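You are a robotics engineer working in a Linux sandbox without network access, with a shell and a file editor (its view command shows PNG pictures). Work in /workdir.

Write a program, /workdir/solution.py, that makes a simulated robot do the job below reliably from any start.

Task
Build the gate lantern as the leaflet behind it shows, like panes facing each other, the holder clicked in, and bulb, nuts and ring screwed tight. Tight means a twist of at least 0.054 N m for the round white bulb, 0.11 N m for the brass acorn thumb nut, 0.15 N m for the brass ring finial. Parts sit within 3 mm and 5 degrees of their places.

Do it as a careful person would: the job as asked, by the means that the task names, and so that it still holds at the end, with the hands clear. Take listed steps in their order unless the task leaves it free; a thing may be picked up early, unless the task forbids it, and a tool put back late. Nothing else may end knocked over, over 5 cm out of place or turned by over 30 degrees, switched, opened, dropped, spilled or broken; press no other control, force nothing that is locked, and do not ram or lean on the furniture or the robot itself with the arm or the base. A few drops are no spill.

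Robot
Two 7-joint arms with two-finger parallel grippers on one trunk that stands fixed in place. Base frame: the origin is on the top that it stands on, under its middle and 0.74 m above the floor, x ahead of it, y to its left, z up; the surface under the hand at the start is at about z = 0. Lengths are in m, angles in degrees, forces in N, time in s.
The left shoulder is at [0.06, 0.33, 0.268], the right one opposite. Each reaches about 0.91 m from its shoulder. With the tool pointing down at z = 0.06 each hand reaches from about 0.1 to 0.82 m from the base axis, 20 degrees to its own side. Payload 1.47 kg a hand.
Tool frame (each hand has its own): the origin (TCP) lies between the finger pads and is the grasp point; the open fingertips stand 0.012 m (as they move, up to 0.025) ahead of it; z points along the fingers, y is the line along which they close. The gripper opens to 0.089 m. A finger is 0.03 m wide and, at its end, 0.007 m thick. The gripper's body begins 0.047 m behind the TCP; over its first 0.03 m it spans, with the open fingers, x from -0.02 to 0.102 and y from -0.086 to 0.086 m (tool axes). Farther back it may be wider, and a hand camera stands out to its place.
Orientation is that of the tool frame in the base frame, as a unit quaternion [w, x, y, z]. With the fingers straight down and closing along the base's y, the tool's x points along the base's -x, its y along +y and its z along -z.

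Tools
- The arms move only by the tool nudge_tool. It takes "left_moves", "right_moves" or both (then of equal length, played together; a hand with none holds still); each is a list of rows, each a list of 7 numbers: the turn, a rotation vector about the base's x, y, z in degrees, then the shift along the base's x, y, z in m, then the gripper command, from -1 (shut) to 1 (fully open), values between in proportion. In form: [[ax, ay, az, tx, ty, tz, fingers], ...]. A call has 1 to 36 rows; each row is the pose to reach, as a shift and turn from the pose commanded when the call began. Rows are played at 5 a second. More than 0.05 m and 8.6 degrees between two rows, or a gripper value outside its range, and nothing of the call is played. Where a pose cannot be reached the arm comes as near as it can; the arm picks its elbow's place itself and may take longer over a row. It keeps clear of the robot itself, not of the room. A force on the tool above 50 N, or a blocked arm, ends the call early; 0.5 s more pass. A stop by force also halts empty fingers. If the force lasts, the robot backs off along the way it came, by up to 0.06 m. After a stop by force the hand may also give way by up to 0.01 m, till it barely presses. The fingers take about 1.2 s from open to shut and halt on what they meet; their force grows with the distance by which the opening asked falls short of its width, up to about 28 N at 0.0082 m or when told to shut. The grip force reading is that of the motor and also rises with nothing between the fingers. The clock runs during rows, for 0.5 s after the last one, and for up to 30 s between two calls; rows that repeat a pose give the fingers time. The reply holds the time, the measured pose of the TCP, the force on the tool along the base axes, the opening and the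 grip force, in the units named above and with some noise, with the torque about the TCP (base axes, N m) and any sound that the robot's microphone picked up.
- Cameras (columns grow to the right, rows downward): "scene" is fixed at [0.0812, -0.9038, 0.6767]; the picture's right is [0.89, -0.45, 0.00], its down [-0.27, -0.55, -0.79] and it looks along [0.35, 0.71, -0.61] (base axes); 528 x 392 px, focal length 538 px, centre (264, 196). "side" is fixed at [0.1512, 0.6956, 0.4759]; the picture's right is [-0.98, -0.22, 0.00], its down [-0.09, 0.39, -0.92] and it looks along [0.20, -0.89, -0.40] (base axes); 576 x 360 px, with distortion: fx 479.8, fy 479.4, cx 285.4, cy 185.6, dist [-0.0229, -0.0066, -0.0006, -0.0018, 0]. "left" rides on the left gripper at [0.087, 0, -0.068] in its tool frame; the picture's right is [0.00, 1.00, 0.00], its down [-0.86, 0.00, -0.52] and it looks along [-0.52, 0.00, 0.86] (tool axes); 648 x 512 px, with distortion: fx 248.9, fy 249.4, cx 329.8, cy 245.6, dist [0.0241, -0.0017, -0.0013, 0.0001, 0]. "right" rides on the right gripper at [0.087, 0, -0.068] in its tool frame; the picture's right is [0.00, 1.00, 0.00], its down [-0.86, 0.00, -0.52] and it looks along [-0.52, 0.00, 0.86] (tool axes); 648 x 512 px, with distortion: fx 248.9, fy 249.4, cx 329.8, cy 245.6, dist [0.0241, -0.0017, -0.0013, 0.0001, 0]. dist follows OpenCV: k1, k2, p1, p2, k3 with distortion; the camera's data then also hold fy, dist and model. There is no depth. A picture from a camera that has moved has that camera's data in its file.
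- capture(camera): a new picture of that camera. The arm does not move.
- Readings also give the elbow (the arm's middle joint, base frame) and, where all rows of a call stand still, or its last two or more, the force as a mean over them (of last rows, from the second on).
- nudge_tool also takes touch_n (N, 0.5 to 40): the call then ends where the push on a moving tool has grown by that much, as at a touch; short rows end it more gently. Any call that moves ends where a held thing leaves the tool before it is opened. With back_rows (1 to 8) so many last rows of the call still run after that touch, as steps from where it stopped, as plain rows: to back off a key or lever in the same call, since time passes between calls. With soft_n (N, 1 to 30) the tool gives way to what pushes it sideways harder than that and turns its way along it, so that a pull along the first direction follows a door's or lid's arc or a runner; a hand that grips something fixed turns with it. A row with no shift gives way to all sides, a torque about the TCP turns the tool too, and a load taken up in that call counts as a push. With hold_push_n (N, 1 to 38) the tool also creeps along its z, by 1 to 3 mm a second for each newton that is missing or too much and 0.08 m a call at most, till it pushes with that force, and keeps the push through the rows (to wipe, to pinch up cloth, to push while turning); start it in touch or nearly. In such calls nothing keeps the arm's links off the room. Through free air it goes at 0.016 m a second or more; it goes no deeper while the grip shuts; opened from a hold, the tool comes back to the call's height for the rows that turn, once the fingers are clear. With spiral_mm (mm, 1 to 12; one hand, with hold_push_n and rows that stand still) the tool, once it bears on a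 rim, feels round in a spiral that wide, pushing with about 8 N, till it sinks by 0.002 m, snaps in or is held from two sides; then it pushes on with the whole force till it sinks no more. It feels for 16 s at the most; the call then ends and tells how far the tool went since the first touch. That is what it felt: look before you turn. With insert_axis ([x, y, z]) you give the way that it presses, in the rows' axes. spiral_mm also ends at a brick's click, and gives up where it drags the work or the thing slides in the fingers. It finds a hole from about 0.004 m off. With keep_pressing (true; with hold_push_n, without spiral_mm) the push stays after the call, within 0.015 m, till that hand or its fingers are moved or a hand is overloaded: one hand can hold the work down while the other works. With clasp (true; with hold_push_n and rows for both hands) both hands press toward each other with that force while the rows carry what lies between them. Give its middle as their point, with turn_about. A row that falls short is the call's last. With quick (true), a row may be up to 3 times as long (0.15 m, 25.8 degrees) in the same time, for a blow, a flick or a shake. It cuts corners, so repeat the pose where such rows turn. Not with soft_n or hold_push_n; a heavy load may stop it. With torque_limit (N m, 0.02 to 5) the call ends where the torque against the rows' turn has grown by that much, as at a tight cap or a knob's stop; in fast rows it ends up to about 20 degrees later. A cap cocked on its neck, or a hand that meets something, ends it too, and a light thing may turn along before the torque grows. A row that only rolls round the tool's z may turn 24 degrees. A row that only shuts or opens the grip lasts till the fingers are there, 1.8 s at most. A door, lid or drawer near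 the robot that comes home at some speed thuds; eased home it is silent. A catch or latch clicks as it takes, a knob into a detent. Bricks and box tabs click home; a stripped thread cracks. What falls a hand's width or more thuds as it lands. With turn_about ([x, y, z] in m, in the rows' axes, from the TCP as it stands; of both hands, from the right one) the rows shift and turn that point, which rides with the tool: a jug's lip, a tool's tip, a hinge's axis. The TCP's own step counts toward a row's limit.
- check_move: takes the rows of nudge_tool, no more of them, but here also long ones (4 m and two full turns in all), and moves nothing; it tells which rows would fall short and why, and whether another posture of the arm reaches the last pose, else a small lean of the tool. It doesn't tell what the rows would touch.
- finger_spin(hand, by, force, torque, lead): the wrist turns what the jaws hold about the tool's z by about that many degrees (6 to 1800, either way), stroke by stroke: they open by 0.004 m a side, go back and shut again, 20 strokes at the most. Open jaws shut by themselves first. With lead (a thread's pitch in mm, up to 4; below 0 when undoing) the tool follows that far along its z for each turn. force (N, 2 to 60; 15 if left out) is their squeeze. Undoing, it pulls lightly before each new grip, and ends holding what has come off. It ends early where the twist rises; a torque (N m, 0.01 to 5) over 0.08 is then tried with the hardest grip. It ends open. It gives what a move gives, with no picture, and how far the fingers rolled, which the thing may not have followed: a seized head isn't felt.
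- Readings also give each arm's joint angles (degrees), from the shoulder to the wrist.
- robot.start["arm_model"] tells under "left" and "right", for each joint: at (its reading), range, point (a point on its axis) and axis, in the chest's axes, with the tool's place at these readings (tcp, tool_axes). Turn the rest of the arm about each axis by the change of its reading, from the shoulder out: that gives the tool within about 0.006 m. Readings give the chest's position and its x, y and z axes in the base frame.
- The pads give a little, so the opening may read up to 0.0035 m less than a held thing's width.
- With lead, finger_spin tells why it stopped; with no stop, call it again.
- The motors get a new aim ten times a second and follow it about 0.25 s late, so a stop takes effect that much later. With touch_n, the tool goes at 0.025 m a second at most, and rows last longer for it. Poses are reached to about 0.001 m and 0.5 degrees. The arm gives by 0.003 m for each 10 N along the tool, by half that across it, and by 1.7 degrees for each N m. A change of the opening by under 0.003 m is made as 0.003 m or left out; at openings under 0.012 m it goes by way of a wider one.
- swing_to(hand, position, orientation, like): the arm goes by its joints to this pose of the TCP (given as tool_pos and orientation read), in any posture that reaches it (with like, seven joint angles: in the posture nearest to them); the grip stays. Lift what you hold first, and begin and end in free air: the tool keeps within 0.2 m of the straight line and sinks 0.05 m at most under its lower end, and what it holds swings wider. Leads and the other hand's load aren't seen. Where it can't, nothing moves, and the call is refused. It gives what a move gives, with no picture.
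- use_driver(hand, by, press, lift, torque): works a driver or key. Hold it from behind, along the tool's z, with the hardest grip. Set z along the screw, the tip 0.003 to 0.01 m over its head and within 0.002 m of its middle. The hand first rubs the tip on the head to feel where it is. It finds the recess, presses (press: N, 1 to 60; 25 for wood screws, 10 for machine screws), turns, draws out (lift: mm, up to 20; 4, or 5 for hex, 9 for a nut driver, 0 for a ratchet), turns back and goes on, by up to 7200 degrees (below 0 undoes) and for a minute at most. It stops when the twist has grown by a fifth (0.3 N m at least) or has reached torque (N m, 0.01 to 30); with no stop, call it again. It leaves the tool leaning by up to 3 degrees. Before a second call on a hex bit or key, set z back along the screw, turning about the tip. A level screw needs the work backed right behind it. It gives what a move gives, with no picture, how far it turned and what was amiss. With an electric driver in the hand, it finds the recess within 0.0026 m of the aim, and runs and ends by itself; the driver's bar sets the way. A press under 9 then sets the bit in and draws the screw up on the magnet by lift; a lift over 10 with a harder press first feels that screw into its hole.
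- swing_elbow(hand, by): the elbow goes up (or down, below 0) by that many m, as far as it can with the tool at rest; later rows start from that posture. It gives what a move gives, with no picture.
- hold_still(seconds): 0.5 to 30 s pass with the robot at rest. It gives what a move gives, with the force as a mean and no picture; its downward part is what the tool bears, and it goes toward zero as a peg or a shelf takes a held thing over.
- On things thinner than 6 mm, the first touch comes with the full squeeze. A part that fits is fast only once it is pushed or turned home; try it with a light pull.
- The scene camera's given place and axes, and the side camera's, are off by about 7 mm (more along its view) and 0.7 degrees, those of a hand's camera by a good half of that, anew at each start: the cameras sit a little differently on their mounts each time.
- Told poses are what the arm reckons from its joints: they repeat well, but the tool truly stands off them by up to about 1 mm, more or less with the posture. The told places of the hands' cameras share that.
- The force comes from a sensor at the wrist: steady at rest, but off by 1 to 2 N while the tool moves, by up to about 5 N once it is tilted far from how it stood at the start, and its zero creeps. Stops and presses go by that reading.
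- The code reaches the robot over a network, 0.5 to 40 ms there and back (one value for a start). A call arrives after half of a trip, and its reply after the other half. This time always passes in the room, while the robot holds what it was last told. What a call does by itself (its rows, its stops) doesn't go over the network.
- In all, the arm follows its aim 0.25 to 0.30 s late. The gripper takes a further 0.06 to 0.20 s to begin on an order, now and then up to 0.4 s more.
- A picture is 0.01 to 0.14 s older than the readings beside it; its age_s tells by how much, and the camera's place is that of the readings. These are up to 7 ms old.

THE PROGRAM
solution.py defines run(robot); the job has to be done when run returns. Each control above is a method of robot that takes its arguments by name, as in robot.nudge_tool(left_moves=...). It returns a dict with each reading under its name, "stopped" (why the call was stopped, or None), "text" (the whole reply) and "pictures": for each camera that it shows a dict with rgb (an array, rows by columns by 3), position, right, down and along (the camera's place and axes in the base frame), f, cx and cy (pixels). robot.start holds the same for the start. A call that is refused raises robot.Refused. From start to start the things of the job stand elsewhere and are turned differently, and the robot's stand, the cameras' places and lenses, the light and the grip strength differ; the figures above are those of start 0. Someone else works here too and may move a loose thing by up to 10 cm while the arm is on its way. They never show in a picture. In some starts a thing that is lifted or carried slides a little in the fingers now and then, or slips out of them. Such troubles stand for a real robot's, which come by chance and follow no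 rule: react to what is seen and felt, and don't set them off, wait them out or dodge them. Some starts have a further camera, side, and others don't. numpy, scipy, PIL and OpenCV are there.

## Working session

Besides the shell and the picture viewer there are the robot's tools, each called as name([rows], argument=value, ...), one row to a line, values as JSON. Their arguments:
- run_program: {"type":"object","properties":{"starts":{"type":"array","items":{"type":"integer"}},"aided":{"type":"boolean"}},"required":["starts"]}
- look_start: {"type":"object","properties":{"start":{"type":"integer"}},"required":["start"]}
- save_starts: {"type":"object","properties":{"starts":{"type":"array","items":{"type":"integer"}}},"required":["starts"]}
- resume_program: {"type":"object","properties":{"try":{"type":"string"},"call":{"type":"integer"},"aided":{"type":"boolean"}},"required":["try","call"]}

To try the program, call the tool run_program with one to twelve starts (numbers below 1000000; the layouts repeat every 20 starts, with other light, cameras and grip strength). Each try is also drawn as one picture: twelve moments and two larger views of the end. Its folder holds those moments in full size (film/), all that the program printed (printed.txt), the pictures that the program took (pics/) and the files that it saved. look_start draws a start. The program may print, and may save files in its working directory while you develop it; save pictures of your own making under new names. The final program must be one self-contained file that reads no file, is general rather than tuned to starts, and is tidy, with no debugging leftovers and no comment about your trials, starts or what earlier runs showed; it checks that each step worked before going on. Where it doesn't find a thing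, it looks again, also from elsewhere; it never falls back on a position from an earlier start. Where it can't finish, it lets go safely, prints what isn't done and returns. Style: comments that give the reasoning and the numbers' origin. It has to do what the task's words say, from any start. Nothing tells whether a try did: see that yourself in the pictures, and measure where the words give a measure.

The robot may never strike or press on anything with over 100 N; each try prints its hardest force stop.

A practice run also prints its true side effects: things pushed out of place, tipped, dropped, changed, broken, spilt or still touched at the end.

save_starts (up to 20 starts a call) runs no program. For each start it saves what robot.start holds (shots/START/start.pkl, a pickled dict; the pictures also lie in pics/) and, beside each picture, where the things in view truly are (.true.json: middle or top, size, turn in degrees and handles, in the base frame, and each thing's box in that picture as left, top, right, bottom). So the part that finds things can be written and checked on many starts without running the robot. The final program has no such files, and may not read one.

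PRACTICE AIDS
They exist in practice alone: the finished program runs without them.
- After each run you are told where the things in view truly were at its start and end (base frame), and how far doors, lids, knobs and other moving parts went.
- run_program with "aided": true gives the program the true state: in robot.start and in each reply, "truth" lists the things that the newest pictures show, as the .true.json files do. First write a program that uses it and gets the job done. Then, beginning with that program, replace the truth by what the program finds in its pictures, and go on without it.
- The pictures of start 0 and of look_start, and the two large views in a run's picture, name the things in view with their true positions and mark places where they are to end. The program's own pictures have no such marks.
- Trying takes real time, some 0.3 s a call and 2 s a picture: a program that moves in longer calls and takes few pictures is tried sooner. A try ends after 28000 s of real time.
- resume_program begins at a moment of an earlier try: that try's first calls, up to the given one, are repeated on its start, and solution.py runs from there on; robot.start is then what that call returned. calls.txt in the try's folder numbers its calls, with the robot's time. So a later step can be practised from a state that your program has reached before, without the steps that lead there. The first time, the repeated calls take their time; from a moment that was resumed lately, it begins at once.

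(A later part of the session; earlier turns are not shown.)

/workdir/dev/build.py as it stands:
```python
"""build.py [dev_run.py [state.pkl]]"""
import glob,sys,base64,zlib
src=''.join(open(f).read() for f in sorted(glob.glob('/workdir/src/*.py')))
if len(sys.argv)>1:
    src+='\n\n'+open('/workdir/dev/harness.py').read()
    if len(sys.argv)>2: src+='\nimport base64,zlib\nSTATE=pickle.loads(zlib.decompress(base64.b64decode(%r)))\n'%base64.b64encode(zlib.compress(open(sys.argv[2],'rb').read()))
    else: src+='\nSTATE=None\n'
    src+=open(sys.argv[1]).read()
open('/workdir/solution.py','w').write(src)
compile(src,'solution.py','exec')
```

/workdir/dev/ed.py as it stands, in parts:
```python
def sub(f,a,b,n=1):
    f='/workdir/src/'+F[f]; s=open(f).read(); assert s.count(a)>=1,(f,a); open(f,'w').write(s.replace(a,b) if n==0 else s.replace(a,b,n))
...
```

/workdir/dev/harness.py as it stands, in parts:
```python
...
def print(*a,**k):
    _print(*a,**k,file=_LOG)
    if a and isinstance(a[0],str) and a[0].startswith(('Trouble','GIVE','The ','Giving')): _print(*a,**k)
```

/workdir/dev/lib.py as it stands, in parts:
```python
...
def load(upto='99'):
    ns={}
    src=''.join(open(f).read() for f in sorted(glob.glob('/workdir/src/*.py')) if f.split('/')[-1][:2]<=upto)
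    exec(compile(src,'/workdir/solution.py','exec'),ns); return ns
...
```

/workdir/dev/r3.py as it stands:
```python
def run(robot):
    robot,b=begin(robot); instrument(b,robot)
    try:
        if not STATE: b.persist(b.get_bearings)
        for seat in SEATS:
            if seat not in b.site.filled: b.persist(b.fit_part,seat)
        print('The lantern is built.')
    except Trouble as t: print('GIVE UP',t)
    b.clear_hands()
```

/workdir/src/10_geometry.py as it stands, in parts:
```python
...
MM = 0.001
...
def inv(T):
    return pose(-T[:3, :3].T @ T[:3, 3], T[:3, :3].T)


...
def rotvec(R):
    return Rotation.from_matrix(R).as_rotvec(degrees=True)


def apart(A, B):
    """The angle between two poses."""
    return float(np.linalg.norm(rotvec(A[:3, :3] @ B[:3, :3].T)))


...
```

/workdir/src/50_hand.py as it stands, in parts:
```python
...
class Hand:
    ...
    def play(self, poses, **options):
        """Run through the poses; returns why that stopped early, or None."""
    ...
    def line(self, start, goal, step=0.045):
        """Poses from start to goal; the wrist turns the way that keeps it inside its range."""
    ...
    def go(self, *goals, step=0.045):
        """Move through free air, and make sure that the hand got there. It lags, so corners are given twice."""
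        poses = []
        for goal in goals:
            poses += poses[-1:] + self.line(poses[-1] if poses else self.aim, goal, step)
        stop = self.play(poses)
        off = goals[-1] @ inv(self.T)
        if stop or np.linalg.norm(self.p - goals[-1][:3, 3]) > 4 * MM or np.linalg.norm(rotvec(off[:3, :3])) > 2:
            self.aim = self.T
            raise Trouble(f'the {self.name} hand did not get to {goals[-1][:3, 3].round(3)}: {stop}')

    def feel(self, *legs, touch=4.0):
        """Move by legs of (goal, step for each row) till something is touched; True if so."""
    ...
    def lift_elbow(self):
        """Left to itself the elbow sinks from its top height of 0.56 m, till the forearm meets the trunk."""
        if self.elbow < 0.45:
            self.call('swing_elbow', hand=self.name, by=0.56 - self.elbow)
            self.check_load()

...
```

```bash
cd /workdir; ls runs | tail -40; cat dev/show.py; for r in runs/032_*; do echo $r; grep -n "ez=0.3[0-9]" $r/log.txt | cut -c1-190 | head -8; done
```

```text
029_start25
029_start27
029_start28
029_start29
029_start31
029_start32
029_start37
029_start39
030_start21
030_start22
030_start23
030_start27
030_start28
030_start29
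030_start32
030_start36
030_start37
030_start39
031_start7
032_start41
032_start42
032_start44
032_start45
032_start48
032_start52
032_start53
032_start57
032_start58
032_start59
033_start45
034_start34
034_start35
034_start43
034_start46
035_start34
035_start35
035_start47
036_start34
036_start35
036_start47
import sys,re
pat=sys.argv[2] if len(sys.argv)>2 else '.'
import os
f=f'/workdir/runs/{sys.argv[1]}/log.txt'
for l in open(f if os.path.exists(f) else f.replace('log.txt','printed.txt')):
    if not re.search(pat,l): continue
    l=re.sub(r"\('(\w{4})', ([0-9.]+), (-?[0-9.]+), (\d+), ([0-9.]+)\)",r'\1:\2/\3/\4',l.rstrip()).replace('acor:0.14/74.0/0, ','').replace("'torque_limit'",'TL')
    print(l[:int(sys.argv[3]) if len(sys.argv)>3 else 170])
runs/032_start41
282:   [177] t=340.4 nudge l 7 {'touch_n': 4.0} p=[204.6, 245.3, 104.7] F=[0.4, -0.1, 0.0] Mz=0.02 w=15.1/0.0 j=[54, -73, -34, 181, -34, 72, -36] ez=0.39 
283:   [178] t=341.5 nudge l 1  p=[204.5, 245.3, 104.6] F=[0.2, 0.1, 0.0] Mz=0.01 w=2.9/25.5 j=[54, -73, -34, 181, -34, 72, -36] ez=0.39 
284:   [179] t=342.9 nudge l 4  p=[205.1, 245.1, 135.1] F=[0.5, 0.1, -0.2] Mz=0.0 w=2.9/24.4 j=[57, -76, -29, 177, -29, 78, -35] ez=0.38 
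runs/032_start42
889:   [567] t=1242.0 nudge l 15  p=[299.6, 468.8, 300.7] F=[-0.8, -0.7, 0.2] Mz=-0.04 w=58.3/0.0 j=[-125, 76, 138, 134, -44, 110, 24] ez=0.38 
runs/032_start44
986:   [629] t=1327.9 nudge l 14  p=[299.9, 469.0, 299.6] F=[0.1, -0.2, 0.0] Mz=0.03 w=58.4/0.0 j=[-118, 81, 138, 133, -47, 115, 29] ez=0.35 
runs/032_start45
runs/032_start48
runs/032_start52
runs/032_start53
runs/032_start57
runs/032_start58
runs/032_start59
```

```bash
cd /workdir; sed -n 955,992p runs/032_start44/log.txt | cut -c1-210; python - <<'E'
import pickle
s=pickle.load(open('/workdir/shots/0/start.pkl','rb'))
import numpy as np
for k,v in s['arm_model']['left'].items(): print(k,np.round(v,3).tolist() if not isinstance(v,str) else v)
E
```

```text
   [608] t=1285.6 nudge l 10  p=[349.0, -53.3, 235.8] F=[-0.1, -0.5, 0.0] Mz=0.03 w=43.7/0.1 j=[-27, 27, 92, 112, -29, 71, 58] ez=0.53 
   [609] t=1286.9 nudge l 1  p=[348.8, -53.5, 236.7] F=[0.4, -1.0, 0.4] Mz=0.05 w=7.3/22.4 j=[-27, 27, 92, 112, -29, 71, 58] ez=0.53 
   [610] t=1289.7 nudge l 11 {'torque_limit': 0.08} p=[349.1, -53.5, 236.4] F=[0.4, -0.2, 0.1] Mz=0.04 w=7.3/22.0 j=[-19, 63, 106, 108, -59, 95, -98] ez=0.41 
  stroke 176 16 {'torque_limit': 0.08} 1.4 [ 0.4 -0.2  0.1] [0.03 0.08 0.04] False
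   [611] t=1292.8 nudge l 10  p=[349.2, -53.1, 235.8] F=[0.0, -0.2, 0.3] Mz=0.03 w=43.7/0.1 j=[-27, 27, 92, 112, -29, 71, 62] ez=0.53 
   [612] t=1294.3 nudge l 1  p=[349.1, -53.4, 236.0] F=[0.1, -0.7, 0.0] Mz=0.04 w=6.6/21.8 j=[-27, 28, 92, 112, -29, 71, 62] ez=0.53 
   [613] t=1297.5 nudge l 11 {'torque_limit': 0.08} p=[349.1, -53.4, 235.7] F=[0.3, 0.5, 0.2] Mz=0.04 w=7.3/21.7 j=[-19, 63, 106, 109, -59, 95, -94] ez=0.41 
  stroke 176 16 {'torque_limit': 0.08} 0.7 [0.3 0.5 0.2] [0.02 0.01 0.04] False
   [614] t=1300.8 nudge l 10  p=[348.8, -52.9, 236.3] F=[-0.1, 0.1, -0.1] Mz=0.03 w=43.7/0.0 j=[-28, 27, 92, 112, -28, 71, 66] ez=0.53 
   [615] t=1302.1 nudge l 1  p=[349.0, -53.4, 235.3] F=[0.3, -0.6, 0.3] Mz=0.04 w=6.6/21.6 j=[-27, 27, 91, 112, -28, 71, 66] ez=0.53 
   [616] t=1304.7 nudge l 10 {'torque_limit': 0.08} p=[348.7, -53.4, 235.1] F=[0.9, -0.5, -0.1] Mz=0.02 w=7.3/22.4 j=[-20, 60, 104, 109, -58, 92, -75] ez=0.43 
  stroke 160 16 {'torque_limit': 0.08} 0.1 [ 0.9 -0.5 -0.1] [0.02 0.06 0.02] False
   [617] t=1308.0 nudge l 10  p=[349.1, -53.3, 235.2] F=[0.2, -0.1, 0.0] Mz=0.03 w=43.7/0.1 j=[-27, 23, 89, 112, -24, 69, 82] ez=0.54 
   [618] t=1309.5 nudge l 1  p=[349.1, -53.4, 235.0] F=[0.3, -0.4, 0.1] Mz=0.04 w=7.3/21.7 j=[-27, 23, 90, 112, -24, 69, 82] ez=0.54 
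   [619] t=1313.7 nudge l 34 {'torque_limit': 0.08} p=[349.0, -53.9, 234.8] F=[0.1, -0.9, 0.0] Mz=-0.05 w=6.6/21.5 j=[-24, 46, 98, 110, -46, 82, -6] ez=0.48 stopped in row 19: the torque grew by the amount aske
  stroke 103 6 {'torque_limit': 0.08} -0.2 [ 0.1 -0.9  0. ] [-0.01  0.02 -0.05] True
  seated with 0 left
   [620] t=1314.9 nudge l 3  p=[349.0, -53.9, 234.8] F=[-0.4, -0.5, 0.2] Mz=-0.02 w=7.3/21.2 j=[-24, 46, 98, 110, -46, 82, -5] ez=0.48 
   [621] t=1317.3 nudge l 36 {'torque_limit': 0.18} p=[348.8, -54.0, 234.8] F=[-0.1, -0.1, 0.3] Mz=0.02 w=7.3/21.8 j=[-23, 47, 99, 110, -47, 83, -13] ez=0.47 stopped in row 7: the torque grew by the amount aske
  stroke 9 1.5 {'torque_limit': 0.18} -0.2 [-0.1 -0.1  0.3] [0.02 0.   0.02] True
   [622] t=1318.2 nudge l 2  p=[348.9, -53.9, 234.8] F=[-0.1, -0.2, 0.0] Mz=0.27 w=7.3/21.8 j=[-23, 48, 99, 110, -48, 83, -18] ez=0.47 
  stroke 6 3.0 {} -0.2 [-0.1 -0.2  0. ] [0.01 0.07 0.27] False
   [623] t=1319.4 nudge l 1  p=[348.9, -53.9, 234.8] F=[0.0, 0.0, -0.1] Mz=0.03 w=18.5/0.1 j=[-23, 48, 99, 110, -48, 84, -19] ez=0.47 
   [624] t=1320.5 nudge l 3  p=[348.8, -53.9, 265.3] F=[0.0, 0.1, 0.0] Mz=0.03 w=18.5/0.0 j=[-23, 47, 102, 106, -46, 87, -20] ez=0.48 
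   [625] t=1321.9 nudge l 1  p=[348.7, -54.0, 265.2] F=[0.1, 0.0, -0.1] Mz=0.03 w=50.4/0.1 j=[-23, 47, 102, 106, -46, 87, -20] ez=0.48 
   [626] capture left
  lantern [348.65 -53.05  11.82] [ 0.01 -0.05 -0.49] 0.66
  CONFIRM ring finial [ 0.4 -0.  -0.6] 0.7 0.69
The lantern is built.
   [627] t=1323.0 nudge l 1  p=[348.6, -54.0, 265.2] F=[0.1, 0.1, 0.3] Mz=0.03 w=58.4/0.1 j=[-23, 47, 102, 106, -46, 87, -20] ez=0.48 
   [628] t=1324.4 nudge l 4  p=[348.9, -53.6, 295.1] F=[0.0, -0.2, 0.1] Mz=0.03 w=58.4/0.0 j=[-22, 46, 104, 102, -44, 91, -21] ez=0.48 
   [629] t=1327.9 nudge l 14  p=[299.9, 469.0, 299.6] F=[0.1, -0.2, 0.0] Mz=0.03 w=58.4/0.0 j=[-118, 81, 138, 133, -47, 115, 29] ez=0.35 
   [630] t=1329.5 swing l  {'by': 0.20900000000000007} p=[300.6, 468.7, 300.5] F=[0.1, 0.0, 0.2] Mz=0.03 w=58.4/0.1 j=[-174, 46, 155, 139, -18, 85, -10] ez=0.51 left hand out of reach, approached as far as the 
at [60.54, -19.55, -21.21, 117.57, -7.06, 80.78, -138.36]
range [[-175.0, 175.0], [-116.0, 118.0], [-175.0, 175.0], [-3.0, 181.0], [-175.0, 175.0], [-95.0, 178.0], [-175.0, 175.0]]
point [[0.06, 0.33, 0.0], [0.06, 0.33, 0.0], [0.012, 0.415, 0.276], [0.051, 0.384, 0.292], [0.319, 0.159, 0.314], [0.319, 0.159, 0.314], [0.376, 0.109, 0.217]]
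axis [[0.0, 0.0, -1.0], [0.871, 0.492, 0.0], [0.164, -0.291, -0.942], [0.644, 0.755, -0.121], [-0.738, 0.655, 0.16], [0.664, 0.748, 0.0], [-0.001, 0.0, 1.0]]Traceback (most recent call last):
  File "<stdin>", line 4, in <module>
    return _wrapfunc(a, 'round', decimals=decimals, out=out)
    return _wrapit(obj, method, *args, **kwds)
    result = getattr(arr, method)(*args, **kwds)
numpy._core._exceptions._UFuncOutputCastingError: Cannot cast ufunc 'multiply' output from dtype('float64') to dtype('bool') with casting rule 'same_kind'
```

```bash
cd /workdir; cat > dev/j1.py <<'E'
import re,glob,sys,numpy as np
for f in sorted(glob.glob(sys.argv[1]+'/log.txt')):
    rows={'l':[], 'r':[]}
    for l in open(f):
        m=re.search(r'\[(\d+)\] t=\S+ (\w+) ([lr]) .*p=(\[.*?\]) F.* j=(\[.*?\]) ez=(\S+)',l)
        if m: rows[m[3]].append([int(m[1]),*eval(m[4]),*eval(m[5]),float(m[6])])
    out=f.split('/')[-2]
    for h,r in rows.items():
        r=np.array(r); j=r[:,4:11]
        out+=f' | {h} j1 {j[:,0].min():.0f}..{j[:,0].max():.0f} j2 {j[:,1].min():.0f}..{j[:,1].max():.0f} j3 {j[:,2].min():.0f}..{j[:,2].max():.0f} j5 {j[:,4].min():.0f}..{j[:,4].max():.0f} ez {r[:,11].min():.2f} n(j2>0)={int((j[:,1]>0).sum())}'
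    print(out)
E
python dev/j1.py 'runs/03[02]_*'
```

```text
030_start21 | l j1 8..141 j2 -96..16 j3 -85..24 j5 -86..22 ez 0.25 n(j2>0)=78 | r j1 -60..68 j2 -68..-3 j3 -24..79 j5 -31..57 ez 0.40 n(j2>0)=0
030_start22 | l j1 -12..139 j2 -94..31 j3 -79..43 j5 -57..12 ez 0.29 n(j2>0)=122 | r j1 -53..52 j2 -63..-3 j3 -25..59 j5 -35..48 ez 0.43 n(j2>0)=0
030_start23 | l j1 -129..90 j2 -61..72 j3 -39..138 j5 -49..61 ez 0.40 n(j2>0)=184 | r j1 -55..96 j2 -61..5 j3 -122..70 j5 -39..47 ez 0.44 n(j2>0)=2
030_start27 | l j1 -8..141 j2 -92..23 j3 -78..34 j5 -62..47 ez 0.27 n(j2>0)=38 | r j1 -133..22 j2 -60..101 j3 -16..146 j5 -82..86 ez 0.22 n(j2>0)=276
030_start28 | l j1 -45..83 j2 -84..7 j3 -51..81 j5 -40..34 ez 0.34 n(j2>0)=7 | r j1 -52..91 j2 -75..14 j3 -58..80 j5 -42..67 ez 0.39 n(j2>0)=34
030_start29 | l j1 -129..93 j2 -64..72 j3 -48..137 j5 -47..66 ez 0.39 n(j2>0)=152 | r j1 -35..106 j2 -74..10 j3 -85..51 j5 -82..38 ez 0.38 n(j2>0)=40
030_start32 | l j1 -4..176 j2 -98..8 j3 -117..29 j5 -78..3 ez 0.27 n(j2>0)=4 | r j1 -62..68 j2 -74..7 j3 -36..78 j5 -28..58 ez 0.37 n(j2>0)=3
030_start36 | l j1 -13..175 j2 -96..30 j3 -114..27 j5 -69..31 ez 0.26 n(j2>0)=61 | r j1 -39..98 j2 -65..15 j3 -62..67 j5 -40..58 ez 0.42 n(j2>0)=51
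030_start37 | l j1 -14..124 j2 -84..32 j3 -76..44 j5 -47..12 ez 0.34 n(j2>0)=112 | r j1 -29..76 j2 -66..-3 j3 -39..50 j5 -43..51 ez 0.43 n(j2>0)=0
030_start39 | l j1 -2..170 j2 -83..20 j3 -113..23 j5 -66..23 ez 0.34 n(j2>0)=808 | r j1 -71..25 j2 -68..23 j3 -22..99 j5 -30..70 ez 0.39 n(j2>0)=11
032_start41 | l j1 -13..80 j2 -76..18 j3 -38..40 j5 -34..54 ez 0.38 n(j2>0)=81 | r j1 -32..94 j2 -61..8 j3 -42..54 j5 -43..58 ez 0.46 n(j2>0)=5
032_start42 | l j1 -175..74 j2 -61..76 j3 -37..156 j5 -48..60 ez 0.38 n(j2>0)=172 | r j1 -37..76 j2 -65..-3 j3 -109..37 j5 -52..63 ez 0.44 n(j2>0)=0
032_start44 | l j1 -174..79 j2 -61..81 j3 -40..155 j5 -60..66 ez 0.35 n(j2>0)=152 | r j1 -54..102 j2 -64..9 j3 -55..72 j5 -37..52 ez 0.43 n(j2>0)=37
032_start45 | l j1 -42..78 j2 -60..36 j3 -37..91 j5 -38..42 ez 0.46 n(j2>0)=153 | r j1 -31..89 j2 -65..9 j3 -52..50 j5 -124..40 ez 0.43 n(j2>0)=5
032_start48 | l j1 -49..36 j2 -71..7 j3 -21..83 j5 -14..66 ez 0.41 n(j2>0)=7 | r j1 -53..77 j2 -61..14 j3 -23..76 j5 -20..55 ez 0.46 n(j2>0)=73
032_start52 | l j1 -84..81 j2 -64..44 j3 -41..141 j5 -37..67 ez 0.43 n(j2>0)=120 | r j1 -26..112 j2 -63..8 j3 -119..49 j5 -42..90 ez 0.45 n(j2>0)=18
032_start53 | l j1 -25..59 j2 -60..23 j3 -31..49 j5 -23..59 ez 0.46 n(j2>0)=151 | r j1 -52..104 j2 -70..9 j3 -102..71 j5 -50..72 ez 0.41 n(j2>0)=40
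032_start57 | l j1 -175..55 j2 -61..73 j3 -40..171 j5 -62..72 ez 0.40 n(j2>0)=109 | r j1 -27..87 j2 -65..12 j3 -52..41 j5 -39..63 ez 0.44 n(j2>0)=5
032_start58 | l j1 -23..64 j2 -64..19 j3 -34..52 j5 -26..22 ez 0.44 n(j2>0)=80 | r j1 -53..60 j2 -63..12 j3 -26..86 j5 -18..61 ez 0.43 n(j2>0)=38
032_start59 | l j1 -173..98 j2 -73..70 j3 -59..155 j5 -40..77 ez 0.40 n(j2>0)=94 | r j1 -52..113 j2 -64..24 j3 -90..92 j5 -56..77 ez 0.43 n(j2>0)=55
```

```bash
cd /workdir; grep -n "j=\[-1[0-9][0-9]" runs/032_start{42,57,59}/log.txt runs/030_start{23,29}/log.txt | cut -c1-200 | head -30; echo; grep -n "nudge l.* p=\[\(299\|300\)[.0-9]*, 4[67]" runs/032_start{45,53,59}/log.txt | cut -c1-170 | head -30;  grep -n "nudge r.* p=\[\(299\|300\)[.0-9]*, -4[67]" runs/032_start{45,53,59}/log.txt | cut -c1-170 | head -30
```

```text
runs/032_start42/log.txt:889:   [567] t=1242.0 nudge l 15  p=[299.6, 468.8, 300.7] F=[-0.8, -0.7, 0.2] Mz=-0.04 w=58.3/0.0 j=[-125, 76, 138, 134, -44, 110, 24] ez=0.38 
runs/032_start42/log.txt:890:   [568] t=1243.6 swing l  {'by': 0.18110000000000004} p=[299.1, 468.0, 300.8] F=[-0.8, -0.6, 0.3] Mz=-0.04 w=58.3/0.0 j=[-175, 46, 156, 139, -17, 84, -10] ez=0.51 left ha
runs/032_start57/log.txt:590:   [379] t=780.2 nudge l 20  p=[299.6, 469.2, 300.9] F=[0.2, -0.5, -0.2] Mz=0.03 w=50.1/0.0 j=[-146, 59, 141, 137, -33, 95, 8] ez=0.45 
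runs/032_start57/log.txt:609:   [396] t=807.0 nudge l 3  p=[399.3, 398.5, 260.8] F=[0.7, -0.5, -0.3] Mz=0.02 w=88.8/0.1 j=[-132, 40, 133, 134, -29, 78, 15] ez=0.52 
runs/032_start57/log.txt:611:   [398] t=810.0 nudge l 12  p=[249.7, 279.1, 260.5] F=[0.5, -0.4, -0.4] Mz=0.02 w=88.8/0.1 j=[-113, 73, 151, 152, -28, 97, -36] ez=0.40 
runs/032_start57/log.txt:612:   [399] t=811.4 swing l  {'by': 0.16110000000000008} p=[249.9, 279.0, 260.7] F=[0.4, -0.5, -0.2] Mz=0.02 w=88.8/0.0 j=[-151, 61, 171, 155, -8, 86, -64] ez=0.46 left hand 
runs/032_start57/log.txt:614:   [401] t=814.4 nudge l 12  p=[399.5, 218.6, 260.2] F=[0.7, -0.4, -0.4] Mz=0.02 w=88.8/0.0 j=[-131, 26, 154, 134, -12, 70, 29] ez=0.55 
runs/032_start57/log.txt:616:   [403] t=817.5 nudge l 12  p=[450.3, 118.4, 261.6] F=[0.5, -0.4, -0.4] Mz=0.02 w=88.8/0.1 j=[-107, 8, 138, 118, -6, 68, -56] ez=0.56 
runs/032_start57/log.txt:618:   [405] t=820.5 nudge l 12  p=[398.6, 18.8, 260.4] F=[0.5, -0.7, -0.4] Mz=0.02 w=88.8/0.1 j=[-103, 4, 146, 115, -2, 68, 44] ez=0.56 
runs/032_start57/log.txt:620:   [407] t=827.2 nudge l 11  p=[299.8, 469.0, 300.6] F=[0.6, -0.3, -0.4] Mz=0.03 w=88.8/0.0 j=[-137, 66, 139, 136, -38, 100, 15] ez=0.42 
runs/032_start57/log.txt:621:   [408] t=828.6 swing l  {'by': 0.13620000000000004} p=[300.0, 468.9, 300.5] F=[0.5, -0.5, -0.4] Mz=0.03 w=88.8/0.0 j=[-175, 45, 156, 139, -17, 84, -11] ez=0.51 left hand
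runs/032_start57/log.txt:915:   [597] t=1294.3 nudge l 12  p=[359.4, 64.1, 353.9] F=[0.4, -0.7, -0.7] Mz=-0.02 w=38.4/0.1 j=[-125, 39, 152, 144, 38, 49, 20] ez=0.52 
runs/032_start57/log.txt:918:   [599] t=1295.6 nudge l 3  p=[361.7, 65.7, 351.6] F=[0.3, -0.6, -0.7] Mz=-0.01 w=18.5/0.1 j=[-124, 39, 150, 144, 38, 49, 18] ez=0.53 
runs/032_start57/log.txt:919:   [600] t=1297.7 nudge l 8 {'touch_n': 4.0} p=[362.3, 37.4, 330.1] F=[0.3, -0.8, -0.7] Mz=-0.02 w=18.5/0.1 j=[-119, 35, 150, 145, 43, 43, 15] ez=0.53 
runs/032_start57/log.txt:920:   [601] t=1299.1 nudge l 1  p=[362.4, 37.3, 330.8] F=[-0.3, -1.8, 1.4] Mz=-0.12 w=7.2/27.8 j=[-119, 35, 150, 145, 43, 43, 15] ez=0.53 
runs/032_start57/log.txt:994:   [653] t=1425.6 nudge l 15  p=[299.9, 467.9, 300.8] F=[0.4, -1.1, -0.7] Mz=0.01 w=58.4/0.0 j=[-137, 66, 139, 136, -38, 100, 15] ez=0.43 
runs/032_start57/log.txt:995:   [654] t=1427.0 swing l  {'by': 0.13400000000000006} p=[299.8, 467.6, 300.8] F=[0.5, -0.7, -0.6] Mz=0.01 w=58.4/0.0 j=[-173, 46, 155, 139, -18, 85, -10] ez=0.51 left han
runs/032_start59/log.txt:1048:   [690] t=1491.7 nudge l 14  p=[300.9, 469.1, 300.1] F=[0.1, 0.3, -0.2] Mz=-0.01 w=58.5/0.0 j=[-132, 70, 138, 135, -40, 104, 19] ez=0.41 
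runs/032_start59/log.txt:1049:   [691] t=1493.2 swing l  {'by': 0.15390000000000004} p=[300.9, 468.8, 300.3] F=[0.1, 0.3, -0.1] Mz=-0.02 w=58.5/0.1 j=[-173, 46, 155, 138, -18, 85, -10] ez=0.51 left ha
runs/030_start23/log.txt:833:   [524] t=1159.5 nudge l 17  p=[299.7, 469.0, 300.8] F=[0.1, 0.0, -0.2] Mz=0.0 w=58.5/0.1 j=[-129, 72, 138, 135, -42, 106, 21] ez=0.40 
runs/030_start29/log.txt:831:   [519] t=1147.5 nudge l 14  p=[300.0, 469.8, 301.0] F=[-0.1, -0.2, -1.1] Mz=-0.01 w=58.5/0.0 j=[-129, 72, 137, 134, -42, 107, 21] ez=0.39 

runs/032_start45/log.txt:1:   [1] t=5.2 nudge l 23  p=[299.4, 470.1, 300.0] F=[0.4, -0.2, -0.2] Mz=-0.01 w=88.8/0.1 j=[-16, -41, -11, 139, -7, 81, -22] ez=0.52 
runs/032_start45/log.txt:387:   [236] t=444.7 nudge l 16  p=[300.9, 470.2, 300.3] F=[0.0, 0.1, 0.3] Mz=0.01 w=49.9/0.0 j=[-8, -42, -16, 139, -10, 82, -19] ez=0.52 
runs/032_start45/log.txt:424:   [268] t=500.5 nudge l 11  p=[300.8, 469.8, 300.3] F=[-0.6, 0.1, 0.6] Mz=0.01 w=88.8/0.0 j=[0, -44, -21, 139, -14, 83, -14] ez=0.51 
runs/032_start53/log.txt:1:   [1] t=5.2 nudge l 23  p=[299.9, 470.4, 299.5] F=[0.0, 0.1, 0.0] Mz=0.0 w=88.8/0.0 j=[-21, -40, -7, 140, -4, 81, -25] ez=0.52 
runs/032_start53/log.txt:32:   [31] t=61.0 nudge l 12  p=[300.6, 469.5, 301.2] F=[0.1, 0.0, 0.0] Mz=0.0 w=88.8/0.2 j=[16, -49, -31, 138, -23, 87, -4] ez=0.49 
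runs/032_start53/log.txt:321:   [199] t=370.4 nudge l 14  p=[300.5, 469.3, 301.1] F=[-0.3, -0.4, -0.3] Mz=-0.01 w=14.1/0.1 j=[-25, -40, -4, 139, -2, 81, -28] ez=0.53 
runs/032_start53/log.txt:448:   [279] t=530.0 nudge l 14  p=[300.8, 468.8, 300.9] F=[-0.1, -0.5, -0.4] Mz=-0.01 w=49.9/0.1 j=[-10, -41, -14, 139, -9, 82, -20] ez=0.52 
runs/032_start59/log.txt:1:   [1] t=5.2 nudge l 23  p=[300.0, 469.5, 299.3] F=[-0.1, -0.1, 0.1] Mz=0.0 w=88.7/0.1 j=[13, -48, -29, 139, -22, 86, -6] ez=0.50 
runs/032_start59/log.txt:33:   [32] t=62.4 nudge l 12  p=[300.1, 469.9, 300.1] F=[0.3, 0.2, 0.0] Mz=0.0 w=88.7/0.0 j=[34, -59, -39, 136, -33, 95, 8] ez=0.45 
runs/032_start59/log.txt:77:   [63] t=145.0 nudge l 13  p=[299.6, 470.2, 300.5] F=[-0.1, -0.2, 0.1] Mz=0.0 w=66.0/0.0 j=[34, -59, -39, 137, -33, 95, 8] ez=0.45 
runs/032_start59/log.txt:100:   [86] t=183.6 nudge l 11  p=[300.3, 470.0, 300.7] F=[0.0, 0.0, -0.1] Mz=0.0 w=88.7/0.0 j=[4, -45, -24, 139, -17, 84, -11] ez=0.51 
runs/032_start59/log.txt:140:   [121] t=254.5 nudge l 11  p=[300.9, 470.6, 300.3] F=[0.0, -0.2, 0.0] Mz=0.0 w=88.7/0.0 j=[6, -45, -26, 138, -18, 84, -10] ez=0.51 
runs/032_start59/log.txt:201:   [166] t=369.3 nudge l 18  p=[299.7, 470.3, 300.3] F=[0.0, -0.2, 0.1] Mz=0.0 w=38.1/0.1 j=[17, -50, -32, 138, -23, 88, -4] ez=0.49 
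runs/032_start59/log.txt:1048:   [690] t=1491.7 nudge l 14  p=[300.9, 469.1, 300.1] F=[0.1, 0.3, -0.2] Mz=-0.01 w=58.5/0.0 j=[-132, 70, 138, 135, -40, 104, 19] ez=0.41 
runs/032_start45/log.txt:13:   [13] t=27.0 nudge r 11  p=[300.4, -469.4, 300.2] F=[0.5, 0.0, 0.0] Mz=-0.01 w=88.8/0.2 j=[3, -45, -23, 139, -16, 84, -12] ez=0.51 
runs/032_start45/log.txt:47:   [41] t=100.8 nudge r 23  p=[299.7, -469.6, 300.0] F=[0.1, 0.0, -0.2] Mz=-0.01 w=88.8/0.1 j=[-19, -40, -8, 139, -5, 81, -25] ez=0.52 
runs/032_start45/log.txt:401:   [245] t=461.5 nudge r 16  p=[300.1, -469.5, 300.0] F=[0.4, 0.2, -0.4] Mz=0.01 w=44.8/0.0 j=[12, -48, -29, 138, -21, 86, -6] ez=0.50 
runs/032_start45/log.txt:828:   [524] t=1123.3 nudge r 17  p=[299.6, -470.2, 299.5] F=[1.1, 0.1, -0.3] Mz=0.03 w=38.1/0.0 j=[31, -57, -38, 137, -31, 94, 6] ez=0.46 
runs/032_start53/log.txt:46:   [40] t=96.5 nudge r 23  p=[299.2, -470.6, 300.0] F=[-0.1, -0.1, -0.1] Mz=0.01 w=88.8/0.1 j=[-34, -40, 2, 139, 2, 81, -32] ez=0.53 
runs/032_start53/log.txt:333:   [210] t=387.9 nudge r 11  p=[299.5, -470.2, 300.1] F=[-0.2, -0.3, -0.1] Mz=0.02 w=88.8/0.0 j=[-22, -40, -6, 139, -4, 81, -26] ez=0.53 
runs/032_start53/log.txt:360:   [230] t=441.1 nudge r 23  p=[300.2, -468.9, 300.4] F=[-0.1, 0.0, -0.1] Mz=0.01 w=88.8/0.0 j=[-52, -42, 16, 139, 11, 82, -42] ez=0.52 
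runs/032_start53/log.txt:835:   [520] t=1114.4 nudge r 10  p=[300.1, -469.7, 300.2] F=[-0.3, 0.2, 0.2] Mz=0.01 w=24.8/0.3 j=[26, -54, -36, 137, -29, 91, 3] ez=0.47 
runs/032_start53/log.txt:896:   [569] t=1210.9 nudge r 18  p=[300.7, -469.4, 299.8] F=[0.0, -0.1, 0.1] Mz=0.02 w=38.1/0.0 j=[-6, -42, -17, 139, -12, 82, -17] ez=0.52 
runs/032_start59/log.txt:47:   [41] t=101.9 nudge r 23  p=[299.7, -469.7, 300.8] F=[0.3, 0.2, 0.0] Mz=-0.01 w=88.7/0.1 j=[-34, -40, 3, 139, 2, 81, -32] ez=0.53 
runs/032_start59/log.txt:65:   [54] t=126.1 nudge r 8  p=[300.5, -470.7, 300.5] F=[0.3, 0.3, -0.1] Mz=-0.01 w=58.1/0.1 j=[-33, -40, 2, 139, 2, 81, -32] ez=0.53 
runs/032_start59/log.txt:88:   [74] t=163.0 nudge r 11  p=[299.9, -469.8, 299.8] F=[0.1, 0.1, 0.1] Mz=-0.02 w=88.7/0.1 j=[-24, -40, -5, 139, -3, 81, -27] ez=0.53 
runs/032_start59/log.txt:116:   [97] t=215.0 nudge r 23  p=[299.0, -469.8, 300.1] F=[0.4, 0.3, 0.0] Mz=-0.02 w=88.7/0.1 j=[-52, -42, 16, 139, 11, 82, -42] ez=0.52 
runs/032_start59/log.txt:128:   [109] t=233.8 nudge r 11  p=[300.2, -470.0, 300.2] F=[0.5, 0.5, -0.4] Mz=-0.02 w=88.7/0.0 j=[-30, -40, 0, 139, 0, 81, -30] ez=0.53 
runs/032_start59/log.txt:179:   [149] t=334.9 nudge r 21  p=[299.8, -470.9, 300.1] F=[-0.4, 0.4, -0.5] Mz=-0.02 w=37.7/0.1 j=[-44, -41, 10, 139, 6, 81, -38] ez=0.52 
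runs/032_start59/log.txt:232:   [186] t=394.4 nudge r 13  p=[300.5, -469.8, 300.7] F=[0.5, 0.0, -0.2] Mz=-0.04 w=57.5/0.1 j=[-45, -41, 11, 139, 7, 81, -38] ez=0.52 
runs/032_start59/log.txt:297:   [234] t=482.6 nudge r 13  p=[300.5, -470.1, 300.1] F=[-0.2, -0.5, -0.2] Mz=-0.02 w=50.0/0.1 j=[-4, -43, -18, 139, -12, 82, -17] ez=0.52 
runs/032_start59/log.txt:973:   [639] t=1369.5 nudge r 19  p=[300.1, -471.0, 300.0] F=[-0.1, 0.3, -0.7] Mz=-0.03 w=37.7/0.0 j=[41, -64, -42, 136, -37, 100, 13] ez=0.43 
```

```bash
cd /workdir/dev; cat ed.py; python - <<'E'
from ed import *
sub(50,'''        """Move through free air, and make sure that the hand got there. It lags, so corners are given twice."""
        poses = []
        for goal in goals:
            poses += poses[-1:] + self.line(poses[-1] if poses else self.aim, goal, step)
        stop = self.play(poses)
        off = goals[-1] @ inv(self.T)
        if stop or np.linalg.norm(self.p - goals[-1][:3, 3]) > 4 * MM or np.linalg.norm(rotvec(off[:3, :3])) > 2:
''','''        """Move through free air, and make sure that the hand got there. It lags, so corners are given twice.
        A long way is broken by halts at which the elbow is seen to."""
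        poses = []
        for goal in goals:
            poses += poses[-1:] + self.line(poses[-1] if poses else self.aim, goal, step)
        first, *others = np.array_split(poses, len(poses) // 13 + 1)
        stop = self.play(first)
        for part in others:
            stop = stop or self.lift_elbow() or self.play(part)
        if stop or np.linalg.norm(self.p - goals[-1][:3, 3]) > 4 * MM or apart(self.T, goals[-1]) > 2:
''')
sub(50,'''        """Left to itself the elbow sinks from its top height of 0.56 m, till the forearm meets the trunk."""
        if self.elbow < 0.45:''','''        """Left to itself the elbow sinks from its top height of 0.56 m, towards the trunk or the furniture behind."""
        if self.elbow < 0.47:''')
E
cd ..; python dev/build.py dev/r3.py; grep -n "lift_elbow" src/*.py
```

```text
def sub(f,a,b,n=1):
    f='/workdir/src/'+F[f]; s=open(f).read(); assert s.count(a)>=1,(f,a); open(f,'w').write(s.replace(a,b) if n==0 else s.replace(a,b,n))
def between(f,a,b,new):
    f='/workdir/src/'+F[f]; s=open(f).read(); i=s.index(a); j=s.index(b,i) if b else len(s); open(f,'w').write(s[:i]+new+s[j:])
import os
F={int(n[:2]):n for n in os.listdir('/workdir/src')}
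src/50_hand.py:100:            stop = stop or self.lift_elbow() or self.play(part)
src/50_hand.py:125:    def lift_elbow(self):
src/70_builder.py:39:        hand.lift_elbow()
```

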